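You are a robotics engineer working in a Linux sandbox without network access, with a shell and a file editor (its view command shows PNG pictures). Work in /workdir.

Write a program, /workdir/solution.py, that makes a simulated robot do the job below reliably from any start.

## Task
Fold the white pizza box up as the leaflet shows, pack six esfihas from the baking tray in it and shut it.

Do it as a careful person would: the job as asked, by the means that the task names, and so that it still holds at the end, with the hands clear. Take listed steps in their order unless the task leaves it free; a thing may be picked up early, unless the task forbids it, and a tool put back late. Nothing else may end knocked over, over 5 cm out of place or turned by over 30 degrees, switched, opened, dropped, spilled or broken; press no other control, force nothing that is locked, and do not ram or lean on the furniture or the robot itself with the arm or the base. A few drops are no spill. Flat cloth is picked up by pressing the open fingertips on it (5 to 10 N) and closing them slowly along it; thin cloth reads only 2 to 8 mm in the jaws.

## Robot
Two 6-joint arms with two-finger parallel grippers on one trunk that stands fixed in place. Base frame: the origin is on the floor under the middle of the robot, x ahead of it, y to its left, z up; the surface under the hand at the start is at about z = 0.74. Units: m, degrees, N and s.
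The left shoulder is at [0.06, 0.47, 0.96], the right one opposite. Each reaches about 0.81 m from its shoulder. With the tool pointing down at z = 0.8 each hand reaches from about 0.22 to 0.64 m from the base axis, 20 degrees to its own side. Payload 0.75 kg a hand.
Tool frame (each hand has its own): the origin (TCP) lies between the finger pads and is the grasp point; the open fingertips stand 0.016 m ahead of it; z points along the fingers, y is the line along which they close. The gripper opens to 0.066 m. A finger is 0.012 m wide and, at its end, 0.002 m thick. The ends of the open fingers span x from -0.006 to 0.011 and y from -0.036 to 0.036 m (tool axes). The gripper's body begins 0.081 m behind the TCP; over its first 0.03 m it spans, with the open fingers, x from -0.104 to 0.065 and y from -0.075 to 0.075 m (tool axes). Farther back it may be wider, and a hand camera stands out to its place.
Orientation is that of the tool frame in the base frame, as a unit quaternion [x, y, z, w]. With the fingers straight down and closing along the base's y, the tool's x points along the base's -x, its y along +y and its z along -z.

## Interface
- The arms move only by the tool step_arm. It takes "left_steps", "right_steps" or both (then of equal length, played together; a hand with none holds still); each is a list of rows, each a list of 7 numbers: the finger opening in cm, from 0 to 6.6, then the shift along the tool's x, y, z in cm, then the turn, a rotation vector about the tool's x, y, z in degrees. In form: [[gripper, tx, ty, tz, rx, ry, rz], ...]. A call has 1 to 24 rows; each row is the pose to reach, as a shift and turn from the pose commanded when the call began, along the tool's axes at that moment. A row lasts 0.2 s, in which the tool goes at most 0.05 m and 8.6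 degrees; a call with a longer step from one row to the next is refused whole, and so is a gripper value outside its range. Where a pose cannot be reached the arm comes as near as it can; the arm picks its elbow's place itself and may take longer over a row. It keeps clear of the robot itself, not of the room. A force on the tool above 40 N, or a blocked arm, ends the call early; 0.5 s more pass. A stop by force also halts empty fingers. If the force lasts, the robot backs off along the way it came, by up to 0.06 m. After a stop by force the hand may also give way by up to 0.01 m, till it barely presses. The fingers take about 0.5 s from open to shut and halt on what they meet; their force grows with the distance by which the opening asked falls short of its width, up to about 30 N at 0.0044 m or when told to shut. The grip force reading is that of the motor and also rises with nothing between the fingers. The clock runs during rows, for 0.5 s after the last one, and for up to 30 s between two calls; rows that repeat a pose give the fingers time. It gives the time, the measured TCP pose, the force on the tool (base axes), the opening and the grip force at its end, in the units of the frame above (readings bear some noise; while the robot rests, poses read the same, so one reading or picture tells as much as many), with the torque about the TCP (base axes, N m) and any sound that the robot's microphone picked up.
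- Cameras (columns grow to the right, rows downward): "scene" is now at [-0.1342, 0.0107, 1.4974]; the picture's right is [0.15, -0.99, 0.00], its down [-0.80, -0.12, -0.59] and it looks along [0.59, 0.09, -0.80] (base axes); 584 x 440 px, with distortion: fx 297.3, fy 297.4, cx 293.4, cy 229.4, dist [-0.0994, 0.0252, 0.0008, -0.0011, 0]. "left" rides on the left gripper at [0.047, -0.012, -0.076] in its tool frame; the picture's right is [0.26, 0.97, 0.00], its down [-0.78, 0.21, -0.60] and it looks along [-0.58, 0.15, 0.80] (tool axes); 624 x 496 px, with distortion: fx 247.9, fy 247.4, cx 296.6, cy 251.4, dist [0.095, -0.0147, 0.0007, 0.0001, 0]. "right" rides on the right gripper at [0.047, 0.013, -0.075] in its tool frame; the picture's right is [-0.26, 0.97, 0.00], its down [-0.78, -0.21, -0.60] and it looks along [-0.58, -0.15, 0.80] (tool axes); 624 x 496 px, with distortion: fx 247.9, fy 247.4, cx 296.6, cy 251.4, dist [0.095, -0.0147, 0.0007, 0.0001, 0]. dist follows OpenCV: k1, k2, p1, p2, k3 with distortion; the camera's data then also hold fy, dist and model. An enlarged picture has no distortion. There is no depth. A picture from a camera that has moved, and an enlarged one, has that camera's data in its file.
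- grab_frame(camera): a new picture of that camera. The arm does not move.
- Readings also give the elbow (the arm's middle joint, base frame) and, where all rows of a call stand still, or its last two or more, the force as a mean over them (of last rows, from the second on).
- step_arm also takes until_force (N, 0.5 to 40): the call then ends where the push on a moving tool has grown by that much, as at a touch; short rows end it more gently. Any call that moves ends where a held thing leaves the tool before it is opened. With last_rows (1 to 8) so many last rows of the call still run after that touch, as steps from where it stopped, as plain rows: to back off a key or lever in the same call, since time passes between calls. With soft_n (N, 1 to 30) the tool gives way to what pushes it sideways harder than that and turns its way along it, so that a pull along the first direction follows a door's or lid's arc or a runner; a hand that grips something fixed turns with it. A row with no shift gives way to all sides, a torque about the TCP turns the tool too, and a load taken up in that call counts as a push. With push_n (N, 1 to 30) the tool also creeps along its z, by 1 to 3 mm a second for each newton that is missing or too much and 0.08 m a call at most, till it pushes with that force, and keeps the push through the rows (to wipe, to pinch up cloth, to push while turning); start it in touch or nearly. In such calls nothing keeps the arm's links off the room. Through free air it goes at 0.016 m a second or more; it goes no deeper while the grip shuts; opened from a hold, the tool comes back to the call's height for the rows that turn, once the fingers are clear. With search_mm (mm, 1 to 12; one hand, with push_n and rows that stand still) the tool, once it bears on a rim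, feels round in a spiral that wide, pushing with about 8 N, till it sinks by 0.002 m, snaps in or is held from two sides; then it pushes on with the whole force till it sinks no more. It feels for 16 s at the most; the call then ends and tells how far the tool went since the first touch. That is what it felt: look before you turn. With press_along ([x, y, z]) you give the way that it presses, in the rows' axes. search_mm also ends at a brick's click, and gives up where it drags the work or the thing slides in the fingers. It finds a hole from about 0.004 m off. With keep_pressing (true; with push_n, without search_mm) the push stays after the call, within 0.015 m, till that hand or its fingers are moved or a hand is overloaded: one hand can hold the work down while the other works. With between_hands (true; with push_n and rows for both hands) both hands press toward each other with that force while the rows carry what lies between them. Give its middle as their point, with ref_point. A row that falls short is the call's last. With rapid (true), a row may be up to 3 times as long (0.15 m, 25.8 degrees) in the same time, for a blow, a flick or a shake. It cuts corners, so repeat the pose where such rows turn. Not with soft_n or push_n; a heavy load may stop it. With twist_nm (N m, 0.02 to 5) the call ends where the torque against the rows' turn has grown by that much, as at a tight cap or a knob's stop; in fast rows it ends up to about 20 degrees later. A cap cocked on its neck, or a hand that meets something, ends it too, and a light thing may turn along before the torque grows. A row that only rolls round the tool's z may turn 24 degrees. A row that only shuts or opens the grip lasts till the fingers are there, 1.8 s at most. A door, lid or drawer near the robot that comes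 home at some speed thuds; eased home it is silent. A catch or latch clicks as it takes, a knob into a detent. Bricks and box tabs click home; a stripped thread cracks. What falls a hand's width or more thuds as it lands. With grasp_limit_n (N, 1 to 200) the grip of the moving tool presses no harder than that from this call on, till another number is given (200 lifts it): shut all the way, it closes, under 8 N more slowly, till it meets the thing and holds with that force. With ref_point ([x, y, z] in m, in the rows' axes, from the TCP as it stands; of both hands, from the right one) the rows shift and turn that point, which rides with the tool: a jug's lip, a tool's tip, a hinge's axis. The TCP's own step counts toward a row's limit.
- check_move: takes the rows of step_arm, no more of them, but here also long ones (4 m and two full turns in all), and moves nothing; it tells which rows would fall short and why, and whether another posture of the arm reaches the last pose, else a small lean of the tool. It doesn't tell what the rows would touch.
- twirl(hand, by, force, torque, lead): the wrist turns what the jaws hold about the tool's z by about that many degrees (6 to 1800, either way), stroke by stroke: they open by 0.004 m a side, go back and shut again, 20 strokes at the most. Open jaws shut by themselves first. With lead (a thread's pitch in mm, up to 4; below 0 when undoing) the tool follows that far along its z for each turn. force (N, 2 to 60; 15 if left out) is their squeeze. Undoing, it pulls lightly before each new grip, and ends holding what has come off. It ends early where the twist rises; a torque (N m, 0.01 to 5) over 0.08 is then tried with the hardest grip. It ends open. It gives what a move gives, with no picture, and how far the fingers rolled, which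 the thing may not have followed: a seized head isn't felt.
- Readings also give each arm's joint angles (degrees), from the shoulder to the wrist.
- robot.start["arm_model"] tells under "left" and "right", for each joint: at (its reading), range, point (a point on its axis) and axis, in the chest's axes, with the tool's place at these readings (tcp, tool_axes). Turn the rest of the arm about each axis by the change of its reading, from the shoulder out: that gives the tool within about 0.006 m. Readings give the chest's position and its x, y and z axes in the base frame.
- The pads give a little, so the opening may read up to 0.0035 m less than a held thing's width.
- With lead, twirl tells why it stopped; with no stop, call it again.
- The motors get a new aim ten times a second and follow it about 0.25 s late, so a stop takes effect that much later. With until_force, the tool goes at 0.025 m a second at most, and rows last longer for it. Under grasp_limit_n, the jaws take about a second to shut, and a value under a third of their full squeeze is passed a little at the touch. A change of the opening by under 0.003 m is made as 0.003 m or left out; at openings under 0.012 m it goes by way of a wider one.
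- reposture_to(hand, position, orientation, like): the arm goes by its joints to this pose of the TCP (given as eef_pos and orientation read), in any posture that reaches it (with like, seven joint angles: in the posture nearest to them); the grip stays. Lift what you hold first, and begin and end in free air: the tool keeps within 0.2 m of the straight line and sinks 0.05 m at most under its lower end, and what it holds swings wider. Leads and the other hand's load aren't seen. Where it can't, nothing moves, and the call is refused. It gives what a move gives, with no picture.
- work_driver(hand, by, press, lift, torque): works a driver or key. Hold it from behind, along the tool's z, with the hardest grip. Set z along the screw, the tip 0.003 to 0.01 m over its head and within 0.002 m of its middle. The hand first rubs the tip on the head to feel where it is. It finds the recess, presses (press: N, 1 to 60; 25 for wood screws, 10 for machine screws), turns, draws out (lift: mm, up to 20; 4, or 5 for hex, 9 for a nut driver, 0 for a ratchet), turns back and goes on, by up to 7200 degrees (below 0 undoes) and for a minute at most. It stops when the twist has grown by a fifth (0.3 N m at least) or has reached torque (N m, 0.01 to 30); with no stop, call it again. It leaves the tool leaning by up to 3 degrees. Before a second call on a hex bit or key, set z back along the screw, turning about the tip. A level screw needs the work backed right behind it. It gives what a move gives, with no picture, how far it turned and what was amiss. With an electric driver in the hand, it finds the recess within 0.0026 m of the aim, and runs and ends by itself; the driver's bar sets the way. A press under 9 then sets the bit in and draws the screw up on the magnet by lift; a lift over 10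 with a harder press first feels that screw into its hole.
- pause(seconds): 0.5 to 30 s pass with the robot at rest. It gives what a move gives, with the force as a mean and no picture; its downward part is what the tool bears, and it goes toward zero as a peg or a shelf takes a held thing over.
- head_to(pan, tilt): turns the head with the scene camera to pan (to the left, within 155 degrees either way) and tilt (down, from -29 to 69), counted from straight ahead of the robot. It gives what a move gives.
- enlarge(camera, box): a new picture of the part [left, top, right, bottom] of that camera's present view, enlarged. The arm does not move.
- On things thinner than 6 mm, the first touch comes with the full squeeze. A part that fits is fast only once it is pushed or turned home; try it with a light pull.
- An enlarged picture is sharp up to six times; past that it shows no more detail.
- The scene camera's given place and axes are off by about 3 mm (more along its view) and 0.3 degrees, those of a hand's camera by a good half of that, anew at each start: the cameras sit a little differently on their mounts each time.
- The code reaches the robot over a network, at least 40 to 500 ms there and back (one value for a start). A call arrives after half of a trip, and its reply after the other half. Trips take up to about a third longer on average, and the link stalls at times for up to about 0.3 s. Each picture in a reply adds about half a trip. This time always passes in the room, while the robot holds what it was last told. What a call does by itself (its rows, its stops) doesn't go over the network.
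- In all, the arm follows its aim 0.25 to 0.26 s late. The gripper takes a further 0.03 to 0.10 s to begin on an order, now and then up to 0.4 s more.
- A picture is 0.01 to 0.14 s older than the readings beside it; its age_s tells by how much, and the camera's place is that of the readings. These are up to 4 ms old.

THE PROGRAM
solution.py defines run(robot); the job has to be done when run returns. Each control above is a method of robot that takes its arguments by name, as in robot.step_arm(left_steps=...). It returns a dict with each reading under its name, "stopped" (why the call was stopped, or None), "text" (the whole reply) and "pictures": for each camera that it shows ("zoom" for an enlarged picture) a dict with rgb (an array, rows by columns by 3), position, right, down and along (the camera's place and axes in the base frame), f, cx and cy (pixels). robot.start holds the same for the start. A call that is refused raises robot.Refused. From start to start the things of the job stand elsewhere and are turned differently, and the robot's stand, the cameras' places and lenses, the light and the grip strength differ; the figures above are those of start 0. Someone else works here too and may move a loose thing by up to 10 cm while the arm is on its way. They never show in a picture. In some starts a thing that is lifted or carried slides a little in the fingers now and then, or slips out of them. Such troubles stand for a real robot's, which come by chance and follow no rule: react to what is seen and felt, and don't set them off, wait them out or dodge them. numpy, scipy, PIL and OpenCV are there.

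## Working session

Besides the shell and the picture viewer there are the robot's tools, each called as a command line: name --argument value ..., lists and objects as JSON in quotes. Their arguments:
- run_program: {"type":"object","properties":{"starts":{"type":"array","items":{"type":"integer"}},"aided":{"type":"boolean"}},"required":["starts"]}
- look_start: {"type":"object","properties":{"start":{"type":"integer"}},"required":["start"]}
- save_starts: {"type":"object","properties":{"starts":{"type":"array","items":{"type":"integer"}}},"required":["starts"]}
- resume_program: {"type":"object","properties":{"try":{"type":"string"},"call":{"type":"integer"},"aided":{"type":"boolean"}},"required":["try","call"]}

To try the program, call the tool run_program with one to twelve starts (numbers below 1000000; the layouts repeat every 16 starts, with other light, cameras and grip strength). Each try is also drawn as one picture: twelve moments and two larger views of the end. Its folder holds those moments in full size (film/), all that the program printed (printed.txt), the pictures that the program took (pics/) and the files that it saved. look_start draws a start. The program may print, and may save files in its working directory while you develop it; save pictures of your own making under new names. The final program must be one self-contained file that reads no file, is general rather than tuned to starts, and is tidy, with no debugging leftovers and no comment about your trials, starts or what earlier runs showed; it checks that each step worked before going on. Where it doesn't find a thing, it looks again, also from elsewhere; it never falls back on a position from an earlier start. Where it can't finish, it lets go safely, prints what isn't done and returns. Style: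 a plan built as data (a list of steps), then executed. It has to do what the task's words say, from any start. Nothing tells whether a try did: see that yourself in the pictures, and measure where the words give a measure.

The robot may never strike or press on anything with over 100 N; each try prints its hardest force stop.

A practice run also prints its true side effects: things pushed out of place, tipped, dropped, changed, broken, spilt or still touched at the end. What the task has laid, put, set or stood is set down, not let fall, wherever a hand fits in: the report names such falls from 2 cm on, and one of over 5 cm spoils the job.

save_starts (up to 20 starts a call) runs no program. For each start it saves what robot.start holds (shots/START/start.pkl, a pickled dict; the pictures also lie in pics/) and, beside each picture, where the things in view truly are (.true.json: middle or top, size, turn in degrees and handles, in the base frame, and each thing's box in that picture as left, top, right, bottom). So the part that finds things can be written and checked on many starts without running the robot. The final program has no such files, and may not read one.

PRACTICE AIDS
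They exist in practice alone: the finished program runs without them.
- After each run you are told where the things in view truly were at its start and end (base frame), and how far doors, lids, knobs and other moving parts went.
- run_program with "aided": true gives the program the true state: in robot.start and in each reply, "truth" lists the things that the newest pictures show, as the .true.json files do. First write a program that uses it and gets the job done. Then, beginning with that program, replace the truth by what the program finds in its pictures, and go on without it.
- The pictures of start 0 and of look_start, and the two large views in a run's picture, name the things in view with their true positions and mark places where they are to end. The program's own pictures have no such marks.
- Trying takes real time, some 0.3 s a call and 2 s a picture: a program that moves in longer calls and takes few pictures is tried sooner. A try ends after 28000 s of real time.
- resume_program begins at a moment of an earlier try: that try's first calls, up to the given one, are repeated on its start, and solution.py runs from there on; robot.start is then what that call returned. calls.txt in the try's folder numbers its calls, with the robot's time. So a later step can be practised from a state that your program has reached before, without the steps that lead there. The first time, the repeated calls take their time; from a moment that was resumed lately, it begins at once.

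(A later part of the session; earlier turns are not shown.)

View /tmp/a.png

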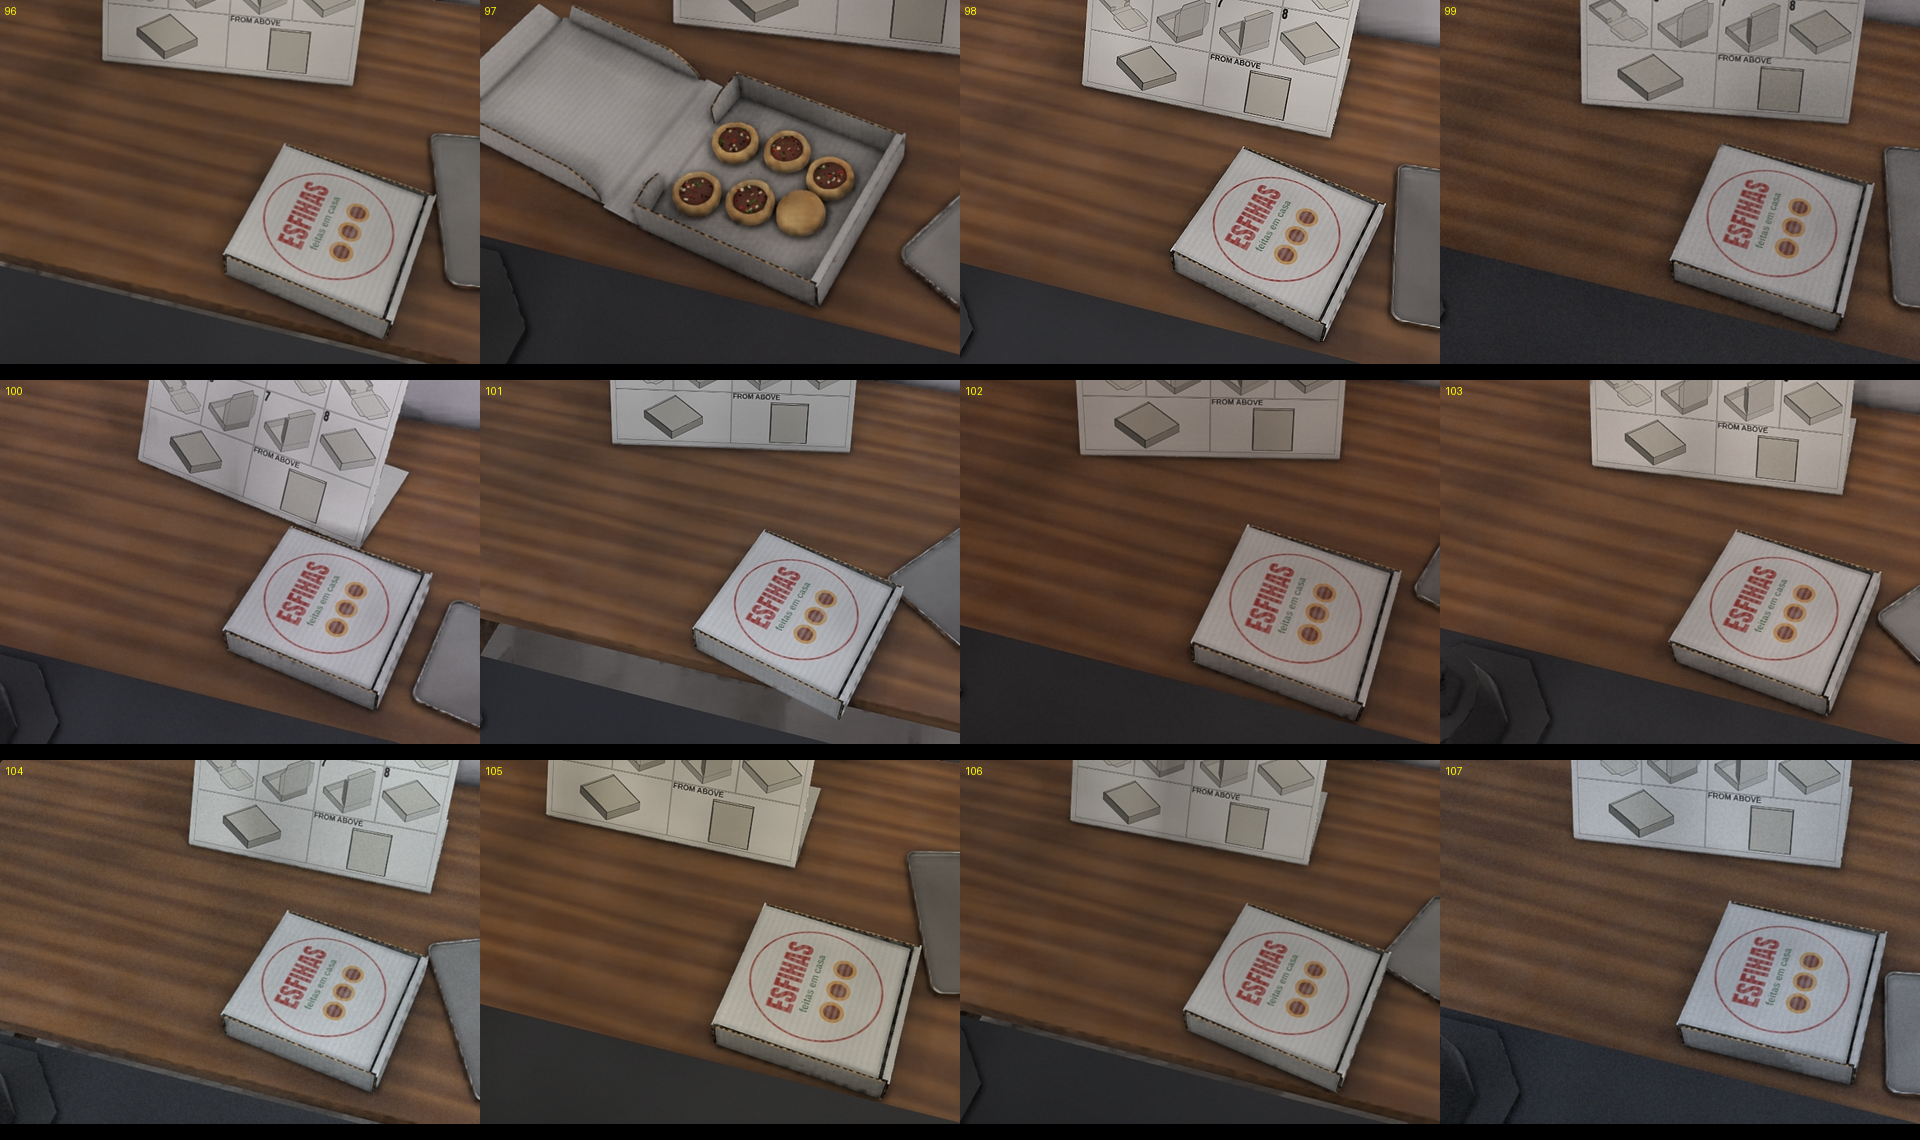

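```bash
cd /workdir; cmp solution.py clean_v1.py && echo same; wc -l solution.py src/*.py; ls runs | tail -15; ls runs/127_start100
```

```text
same
  2114 solution.py
    83 src/a_base.py
   165 src/b_model.py
   302 src/c_vision.py
     1 src/cfg.py
   344 src/d_arm.py
    83 src/e_room.py
    50 src/ev.py
   221 src/f_cell.py
   457 src/g_fold.py
    70 src/h_move.py
   293 src/i_pack.py
    29 src/mock.py
    96 src/p_plan.py
    15 src/t0.py
     5 src/t1.py
     2 src/t2.py
    31 src/t3.py
    43 src/t4.py
    26 src/t5.py
    12 src/t6.py
    15 src/t7.py
     9 src/t8.py
    28 src/t9.py
    20 src/x_cal.py
    16 src/x_probe.py
    24 src/x_side.py
   136 src/z_debug.py
  4690 total
126_start5018
126_start5021
126_start5038
127_start100
127_start101
127_start102
127_start103
127_start104
127_start105
127_start106
127_start107
127_start96
127_start97
127_start98
127_start99
calls.txt
film
film.png
pics
printed.txt
solution.py
```

```bash
cd /workdir; for s in 96 98 100 101 104 106; do echo "== $s"; grep -n -i -E "stop|force" runs/127_start$s/calls.txt | grep -v until_force | head -10; done; head -5 runs/127_start100/calls.txt
```

```text
== 96
== 98
== 100
== 101
== 104
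== 106
1 2.5 s reposture_to
2 5.0 s reposture_to
3 6.7 s head_to
4 7.2 s grab_frame
5 9.4 s enlarge
```

```bash
cd /workdir; cat runs/127_start100/printed.txt; echo ----; cat runs/127_start97/printed.txt; echo ----; cat runs/127_start96/printed.txt; sed -n 1,60p runs/127_start100/calls.txt; wc -l runs/127_start100/calls.txt
```

```text
trying again: stopped in row 8 (left hand): the force on the tool passed its limit at 55 N (the readings are from after the stop); the commanded pose is now the measured one
trying again: stopped in row 8 (left hand): the force on the tool passed its limit at 62 N (the readings are from after the stop); the commanded pose is now the measured one
the box is packed and shut
----
trying again: the box has moved
trying again: the box has moved
trying again: the box has moved
trying again: the box has moved
trying again: the esfiha has moved
trying again: the esfiha has slipped out
trying again: no esfiha is seen within reach
trying again: no esfiha is seen within reach
trying again: no esfiha is seen within reach
trying again: no esfiha is seen within reach
trying again: no esfiha is seen within reach
trying again: no esfiha is seen within reach
trying again: no esfiha is seen within reach
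not done: pack six esfihas; shut the lid
----
trying again: stopped in row 5 (left hand): the force on the tool passed its limit at 40 N (the readings are from after the stop); the commanded pose is now the measured one
trying again: stopped in row 4 (left hand): the force on the tool passed its limit at 40 N (the readings are from after the stop); the commanded pose is now the measured one
the box is packed and shut
1 2.5 s reposture_to
2 5.0 s reposture_to
3 6.7 s head_to
4 7.2 s grab_frame
5 9.4 s enlarge
6 10.2 s enlarge
7 13.0 s reposture_to
8 13.5 s grab_frame
9 18.3 s reposture_to
10 19.5 s step_arm
11 20.0 s grab_frame
12 21.7 s step_arm
13 28.8 s reposture_to
14 30.0 s step_arm
15 30.6 s grab_frame
16 32.9 s step_arm
17 38.9 s reposture_to
18 40.7 s step_arm
19 41.2 s grab_frame
20 43.0 s step_arm
21 47.9 s reposture_to
22 49.5 s step_arm
23 50.0 s grab_frame
24 51.9 s step_arm
25 58.4 s reposture_to
26 60.2 s step_arm
27 60.7 s grab_frame
28 68.8 s reposture_to
29 69.2 s grab_frame
30 74.6 s reposture_to
31 76.0 s step_arm
32 76.5 s grab_frame
33 78.0 s step_arm
34 81.5 s reposture_to
35 83.0 s step_arm
36 84.8 s step_arm
37 86.0 s step_arm
38 87.7 s step_arm
39 89.9 s step_arm
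40 91.4 s step_arm
41 93.0 s step_arm
42 94.6 s reposture_to
43 95.2 s grab_frame
44 95.9 s enlarge
45 99.8 s reposture_to
46 101.2 s step_arm
47 101.8 s enlarge
48 102.5 s grab_frame
49 105.5 s step_arm
50 106.9 s step_arm
51 108.1 s step_arm
52 109.3 s step_arm
53 110.6 s step_arm
54 112.3 s step_arm
55 114.2 s step_arm
56 115.7 s step_arm
57 121.7 s step_arm
58 124.4 s step_arm
59 126.9 s step_arm
60 128.7 s step_arm
1089 runs/127_start100/calls.txt
```

```bash
cd /workdir; cat src/a_base.py src/d_arm.py
```

```text
"""Fold a flat pizza box, pack six esfihas in it and shut it.

Lengths are in millimetres and angles in degrees, except where they go to or
come from the robot. The box frame has its origin on the table under the middle
of the base, u across the box (away from the robot) and v toward the lid.

Creases spring back by about two fifths, so each is bent well past its place.
A model of the blank is matched to the camera's pictures before and after every
move, and a step of the plan is repeated until the pictures show it done.
"""
import re
from collections import namedtuple
from contextlib import suppress
from copy import copy
from itertools import product

import cv2
import numpy as np
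from scipy import ndimage
from scipy.optimize import least_squares
from scipy.spatial import cKDTree
from scipy.spatial.transform import Rotation

TABLE = 740.0
UP = np.array([0.0, 0.0, 1.0])


class Retry(Exception):
    """A move was broken off; look again and go on from what is seen."""


class Misplaced(Exception):
    """The box has to stand at another place for the next move."""


def expect(holds, otherwise):
    if not holds:
        raise Retry(otherwise)


# ---------------------------------------------------------------- geometry

def unit(v):
    v = np.asarray(v, float)
    return v / (np.linalg.norm(v, axis=-1, keepdims=True) + 1e-12)


def cs(angle):
    """Cosine and sine."""
    return np.array([np.cos(np.radians(angle)), np.sin(np.radians(angle))])


def turn(vector):
    """Rotation matrix of a rotation vector."""
    return Rotation.from_rotvec(vector, degrees=True).as_matrix()


def turn_of(matrix):
    return Rotation.from_matrix(matrix).as_rotvec(degrees=True)


def about(axis, angle):
    """Rotation(s) about the y (1) or z (2) axis."""
    c, s = cs(np.asarray(angle, float))
    i, j = (axis + 1) % 3, (axis + 2) % 3
    R = np.zeros(np.shape(c) + (3, 3))
    R[..., axis, axis] = 1
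    R[..., i, i], R[..., i, j], R[..., j, i], R[..., j, j] = c, -s, s, c
    return R


def frame(along, closing):
    """Tool orientation from the way the fingers point and the line they close on."""
    z = unit(along)
    y = unit(closing - z * np.dot(closing, z))
    return np.column_stack([np.cross(y, z), y, z])


def steps(start, end, size):
    """Values from just after start up to end, no more than size apart."""
    return np.linspace(start, end, int(abs(end - start) / size) + 2)[1:]


# ---------------------------------------------------------------- the arms

SHOULDER = {'left': np.array([60.0, 470, 960]), 'right': np.array([60.0, -470, 960])}
SIGNS = {'left': np.array([-1.0, 1, 1, -1, 1, -1]), 'right': np.ones(6)}
UPPER_ARM, FOREARM, HAND = np.array([59.55, 0, 300]), 300.0, 199.7
LOWEST, HIGHEST = np.array([-175, -104, 22, -175, -105, -175]), np.array([175, 63, 165, 175, 120, 175])
STIFFNESS = np.array([43.0, 230, 220, 70, 35, 10])  # N m / rad
LIKELY_ERROR = np.array([2, 1.5, 1.5, 3, 3, 3, 8, 8, 4, 2, 2, 2, 0.3, 0.3, 0.3])
PARKED = np.array([-15.0, -40, 125, 0, 45, 0])
TIP, CAMERA, OPEN = np.array([3, 0, 13.5]), np.array([47.0, 0, -76]), 66.0
SIGHT = about(1, -14)[:, 2]  # from the camera, through the part of its picture that the fingers leave free
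HULL = np.array([(x, side * y, z) for side in (1, -1) for x, y, z in (
    (0, 36, 13), (0, 75, -81), (0, 75, -111), (-104, 30, -90), (65, 22, -76), (28, 28, -200), (-28, 28, -200))]) - TIP
# Wrist postures: bent down, bent up, or with the whole arm in one upright plane.
BENT, FLIPPED, PLANAR = 1, -1, 0


class Pose(namedtuple('Pose', 'point axes grip', defaults=[None])):
    """The point between the fingertips, the tool's axes and the opening."""

    def above(self, height):
        return self._replace(point=self.point + height * UP)


def forward(side, joints):
    """TCP and tool axes, and a point and the axis of each joint."""
    angles = np.moveaxis(joints * SIGNS[side], -1, 0)
    R, point, pivots, hinges = np.eye(3), SHOULDER[side], [], []
    links = {1: UPPER_ARM, 2: UP * FOREARM, 5: UP * HAND}
    for k, axis in enumerate((2, 1, 1, 2, 1, 2)):
        R = R @ about(axis, angles[k])
        pivots.append(point)
        hinges.append(R[..., axis] * SIGNS[side][k])
        point = point + R @ links.get(k, np.zeros(3))
    return point, R, np.stack(np.broadcast_arrays(*pivots), -2), np.stack(hinges, -2)


def bearing(v):
    return np.degrees(np.arctan2(v[..., 1], v[..., 0]))


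def arccos(x):
    return np.degrees(np.arccos(np.clip(x, -1, 1)))


def inverse(side, tcp, axes, posture):
    """Joint angles for a tool pose; out of reach, those of the stretched arm."""
    wrist = tcp - axes[..., 2] * HAND - SHOULDER[side]
    waist, reach, upper = bearing(wrist), np.linalg.norm(wrist, axis=-1), np.linalg.norm(UPPER_ARM)
    slope, crook = arccos(wrist[..., 2] / reach), arccos(UPPER_ARM[2] / upper)
    shoulder = slope - crook - arccos((upper ** 2 + reach ** 2 - FOREARM ** 2) / (2 * upper * reach))
    fore = slope + arccos((FOREARM ** 2 + reach ** 2 - upper ** 2) / (2 * FOREARM * reach))
    M = about(1, -fore) @ about(2, -waist) @ axes
    if posture == PLANAR:
        hand = 0 * waist, bearing(M[..., [2, 0], 2]), bearing(M[..., 1, [1, 0]])
    else:
        hand = (bearing(posture * M[..., 2]), posture * arccos(M[..., 2, 2]),
                bearing(posture * M[..., 2, :] * [-1, 1, 1]))
    return np.stack([waist, shoulder, fore - shoulder, *hand], -1) * SIGNS[side]


def sag_and_friction(side, joints):
    """How far each joint sags under the arm's weight, and how far it trails a move."""
    _, R, pivots, hinges = forward(side, joints)
    shoulder, elbow, wrist = pivots[[0, 2, 3]]
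    load = np.zeros(6)
    for centre, mass, last in ((0.35 * shoulder + 0.65 * elbow, 0.8, 1), ((elbow + wrist) / 2, 0.95, 2),
                               (wrist + 90 * R[:, 2], 0.75, 5)):
        load += mass * 9.81e-3 * (np.cross(centre - pivots, -UP) * hinges).sum(1) * (np.arange(6) <= last)
    return (load * [0, 0.155, 0.145, 0.5, 0.8, 0],
            [0.33, 0.1, 0.43, 0.12, 0.13, 0.3] + abs(load) * [0, 0.08, 0, 0, 0.07, 0])


def stack(poses):
    return np.array([p.point for p in poses]), np.array([p.axes for p in poses])


def hull_of(points, axes):
    return points[..., None, :] + HULL @ np.swapaxes(axes, -1, -2)


class Arm:
    """One arm, commanded in true poses: it allows for its measured errors, sag, friction and softness."""

    def __init__(self, cell, side):
        self.cell, self.side = cell, side
        self.error = np.zeros(15)  # joint offsets, shoulder shift, camera shift and turn
        self.measured, self.posture, self.drift = False, BENT, np.zeros(6)
        self.sent, self.grip, self.goal = self.joints(), self.width, self.pose()

    def read(self, name):
        return self.cell.reply[self.side + '_' + name]

    @property
    def width(self):
        return 1000 * self.read('gripper_width')

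    def joints(self):
        """The joint readings, made finer by the pose reading."""
        rough = np.delete(self.read('joint angles'), 2)
        fine = inverse(self.side, 1000 * np.array(self.read('eef_pos')),
                       Rotation.from_quat(self.read('orientation')).as_matrix(), BENT if rough[4] >= 0 else FLIPPED)
        return fine if abs(fine - rough).max() < 0.5 else rough

    def pose(self, joints=None):
        tcp, axes = forward(self.side, (self.joints() if joints is None else joints) + self.error[:6])[:2]
        return Pose(tcp + axes @ TIP + self.error[6:9], axes)

    def solve(self, points, axes, posture):
        points = points - self.error[6:9]
        if posture == PLANAR:
            aimed = about(2, bearing(points - SHOULDER[self.side])) @ about(1, arccos(axes[..., 2, 2]))
            axes = aimed @ about(2, bearing((np.swapaxes(aimed, -1, -2) @ axes)[..., 1, [1, 0]]))
        return inverse(self.side, points - axes @ TIP, axes, posture) - self.error[:6]

    def azimuth(self, point):
        return bearing(point - self.error[6:9] - SHOULDER[self.side])

    def margin(self, points, axes, posture):
        """The least room along a path: degrees to the joints' limits, millimetres to things around."""
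        joints = np.unwrap(self.solve(points, axes, posture), period=360, axis=-2)
        room = np.minimum(joints - LOWEST, HIGHEST - joints).min(-1)
        if posture != PLANAR:
            room = np.minimum(room, abs(joints[..., 4]) - 12)
        return np.minimum(room, self.clearance(points, axes)).min(-1)

    def clearance(self, points, axes):
        """The hand's room from the robot's own platform and shoulder, and from the things around."""
        hull = hull_of(points, axes)
        x, y, z = np.moveaxis(hull - self.error[6:9] - SHOULDER[self.side], -1, 0)
        robot = np.minimum(np.maximum(x - 128, z + 65), np.hypot(x, y) - 115)
        return np.minimum(robot, self.cell.room.for_hand(hull)).min(-1)

    def resync(self):
        """After a stop the command is the pose that the arm had then; it has sagged from there since."""
        self.sent = self.joints() - 0.8 * sag_and_friction(self.side, self.joints())[0]

    def send(self, aims, grips, **options):
        """Play joint aims and openings as rows."""
        rows, joints, grip = [], self.sent, self.grip
        for aim, opening in zip(aims, grips):
            (p0, R0), (p1, R1) = forward(self.side, joints)[:2], forward(self.side, aim)[:2]
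            count = int(max(np.linalg.norm(p1 - p0) / 44, np.linalg.norm(turn_of(R0.T @ R1)) / 8)) + 1
            rows += [[joints + (aim - joints) * k / count, grip + (opening - grip) * k / count]
                     for k in range(1, count + 1)]
            joints, grip = aim, opening
        # The gripper makes no change under 3 mm, so small ones are gathered.
        grip, last, way = self.grip, 0, 0
        for index, row in enumerate(rows):
            if abs(row[1] - grip) > 3.05:
                grip, last, way = row[1], index, np.sign(row[1] - grip)
            row[1] = grip
        if (grips[-1] - grip) * way > 0:
            for row in rows[last:]:
                row[1] = grips[-1]
        while rows:
            p0, R0 = forward(self.side, self.sent)[:2]
            played = []
            for joints, grip in rows[:24]:
                p, R = forward(self.side, joints)[:2]
                played.append(np.r_[np.clip(grip, 0, OPEN) / 10, (p - p0) @ R0 / 10, turn_of(R0.T @ R)].tolist())
            reply = self.cell.call('step_arm', **{self.side + '_steps': played}, **options)
            stop = reply['stopped'] or ('out of reach' if 'out of reach' in reply['text'] else '')
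            count = int(re.search(r'row (\d+)', stop + ' row 24').group(1))
            self.sent, self.grip = rows[:count][-1]
            rows = rows[count:] or rows[-1:] * bool(stop)
            if stop:
                for arm in (self.cell.left, self.cell.right) if reply['stopped'] else [self]:
                    arm.resync()
                if 'left the tool' in stop:
                    return self.send(*zip(*rows), **options)
                self.goal = self.pose()
                raise Retry(stop)

    def path(self, poses, push=0.0, step=12, swing=5, **options):
        """Follow poses in straight lines, pushing down (or along a vector) with that many newtons."""
        force = -UP * push if np.isscalar(push) else push
        point, axes, grip = self.goal.point, self.goal.axes, self.grip
        targets, grips = [], [grip]
        for pose in poses:
            spin, opening = turn_of(axes.T @ pose.axes), grip if pose.grip is None else pose.grip
            count = int(max(np.linalg.norm(pose.point - point) / step, np.linalg.norm(spin) / swing, 1e-3) + 0.999)
            for t in np.arange(1, count + 1) / count:
                targets.append(self.solve(point + (pose.point - point) * t, axes @ turn(spin * t), self.posture))
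                grips.append(grip + (opening - grip) * t)
            point, axes, grip = pose.point, pose.axes, opening
        before, aims = self.joints(), []
        if abs(np.diff([before] + targets, axis=0)).max() > 60 or min(q[2] for q in targets) < 14:
            raise Retry('out of reach')
        for target in targets:
            sag, friction = sag_and_friction(self.side, target)
            tcp, R, pivots, hinges = forward(self.side, target)
            give = np.degrees(np.cross(tcp + R @ TIP - pivots, force) * hinges).sum(1) / 1000 / STIFFNESS
            self.drift = np.clip(self.drift + 2 * np.clip((target - before) / 0.08, -1, 1), -1, 1)
            if not aims:
                aims.append(before - sag + 0.8 * friction * self.drift + give)
            aims.append(target - sag + friction * self.drift + give)
            before = target
        self.goal = Pose(point, axes)
        self.send(aims, grips, **options)

    def move(self, point, push=0.0, **options):
        self.path([Pose(point, self.goal.axes)], push, **options)

    def press_on(self, poses, push, **options):
        """Follow poses with a firm push, eased where the force comes near a stop; returns the push that is left."""
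        for first in range(0, len(poses), 3):
            push -= np.clip(np.linalg.norm(self.read('force')) - 25, 0, push / 2)
            self.path(poses[first:first + 3], push, **options)
        return push

    def bear(self, push):
        """Press from where the hand stands, with no joint about to slip either way."""
        self.goal, self.drift = self.pose(), np.zeros(6)
        self.path([self.goal], push)

    def fingers(self, opening, **options):
        self.send([self.sent], [opening], **options)

    def settle(self):
        """Take up what is left between the hand and its goal."""
        for _ in range(3):
            if np.linalg.norm(self.pose().point - self.goal.point) < 1:
                return
            target = self.solve(self.goal.point, self.goal.axes, self.posture)
            miss, (sag, friction) = target - self.joints(), sag_and_friction(self.side, target)
            way = np.sign(miss) * (abs(miss) > 0.05)
            aim = np.where(way * self.drift > 0.9, self.sent + miss, target - sag + friction * way)
            self.drift = np.where(way == 0, self.drift, way)
            self.send([np.where(way == 0, self.sent, aim)], [self.grip])

    def touch(self, pose, push):
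        """Come down on a surface; returns how much higher it lies than the pose."""
        self.path([pose.above(8)])
        self.settle()
        self.move(pose.point - 4 * UP, push, step=4)
        higher = self.pose().point[2] - pose.point[2] - 1
        self.goal = Pose(pose.point + higher * UP, pose.axes)
        return higher

    def raised(self, joints, height):
        """These joints with the shoulder swung back until the hand is above that height."""
        tries = joints - np.outer(np.arange(0, 60, 1.5), [0, 1, 0, 0, 0, 0])
        lowest = hull_of(*self.pose(tries)[:2])[..., 2].min(-1)
        return tries[np.minimum(lowest, TABLE + height).argmax()]

    def swing_to(self, joints, grip=None):
        """Go by the joints through free air, as near as the arm can come."""
        self.goal, self.drift = self.pose(joints), np.zeros(6)
        if abs(joints - self.joints()).max() > 1.5 or grip is not None and abs(grip - self.grip) > 3:
            try:
                self.send([joints - sag_and_friction(self.side, joints)[0]], [self.grip if grip is None else grip],
                          grasp_limit_n=200)
            except Retry as stop:
                if str(stop) != 'out of reach':
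                    raise

    def reposture(self, start, end, depth=0):
        aim = end - sag_and_friction(self.side, end)[0]
        tcp, axes = forward(self.side, aim)[:2]
        try:
            reply = self.cell.call('reposture_to', hand=self.side, position=(tcp / 1000).tolist(),
                                   orientation=Rotation.from_matrix(axes).as_quat().tolist(),
                                   like=np.insert(aim, 2, 0).tolist())
        except Retry:
            if depth > 2:
                raise
            self.reposture(start, (start + end) / 2, depth + 1)
            return self.reposture((start + end) / 2, end, depth + 1)
        self.sent = aim
        if reply['stopped']:
            self.resync()
            raise Retry(reply['stopped'])

    def travel(self, target, grip=None):
        """Open the fingers, rise clear of everything, cross over and come down on these joint angles."""
        if self.grip < OPEN - 4:
            self.fingers(OPEN)
        ceiling = self.cell.ceiling()
        for height in ceiling + np.array([40, 110, 190, 270]):
            start, end = self.raised(self.joints(), height), self.raised(target, height)
            points, axes = self.pose(np.linspace(start, end, 40))[:2]
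            if hull_of(points, axes)[..., 2].min() > TABLE + ceiling + 15 and self.clearance(points, axes).min() > 0:
                break
        self.swing_to(start)
        self.reposture(start, end)
        self.swing_to(target, grip)

    def go(self, pose, posture):
        self.posture = posture
        self.travel(self.solve(pose.point, pose.axes, posture), pose.grip)

    def park(self):
        if abs(self.joints() - PARKED).max() > 5:
            self.travel(PARKED, OPEN)

    def let_go(self):
        """Open the fingers till nothing presses on them, and draw them out."""
        self.goal = self.pose()
        if self.goal.point[2] < TABLE + 80:
            for opening in steps(min(self.width, OPEN - 1), OPEN, 16):
                self.fingers(opening)
                if self.read('gripper_force') < 1:
                    break
            self.move(self.goal.point + 10 * UP - 45 * self.goal.axes[:, 2], grasp_limit_n=200)

    def view(self):
        joints, picture = self.joints(), self.cell.robot.grab_frame(camera=self.side)['pictures'][self.side]
        view = View(picture, self.cell.room, 1.5, lambda *stated: self.camera(joints, stated, self.error))
        view.joints = joints
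        return view

    def camera(self, joints, stated, error):
        """Where a camera that is stated to be there truly is, if the arm has these errors."""
        (p0, R0), (p1, R1) = (forward(self.side, joints + k * error[:6])[:2] for k in (0, 1))
        return (p1 + error[6:9] + R1 @ ((stated[0] - p0) @ R0 + error[9:12]),
                R1 @ turn(error[12:]) @ R0.T @ stated[1])

    def viewpoints(self, target, distance, tilts):
        """Poses and postures that have the target in sight."""
        lowest = TABLE + self.cell.ceiling()
        for azimuth, tilt, posture in product(range(0, 360, 30), tilts, (BENT, FLIPPED)):
            axes = about(2, azimuth) @ about(1, 180 - tilt)
            point = target + axes @ (TIP - CAMERA - distance * SIGHT)
            if (point[2] > lowest and self.clearance(point, axes) > 20
                    and self.margin(point[None], axes[None], posture) > 3):
                yield Pose(point, axes, OPEN), posture

    def fit(self, views, touched=None):
        """Fit the arm's errors to aligned pictures and to its joints on touching the card; returns the worst miss."""
        def misses(error):
            cameras = [self.camera(view.joints, view.stated, error) for view in views]
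            return np.array([view.firmness @ np.r_[eye - view.eye, turn_of(axes @ view.axes.T)]
                             for view, (eye, axes) in zip(views, cameras)])

        def residuals(error):
            self.error = error
            height = 0 if touched is None else self.pose(touched).point[2] - TABLE - CARD - 1
            return np.r_[misses(error).ravel(), error / LIKELY_ERROR, height / 0.5]

        self.error = least_squares(residuals, self.error, x_scale=LIKELY_ERROR, ftol=1e-4).x
        return np.linalg.norm(misses(self.error), axis=1).max()
```

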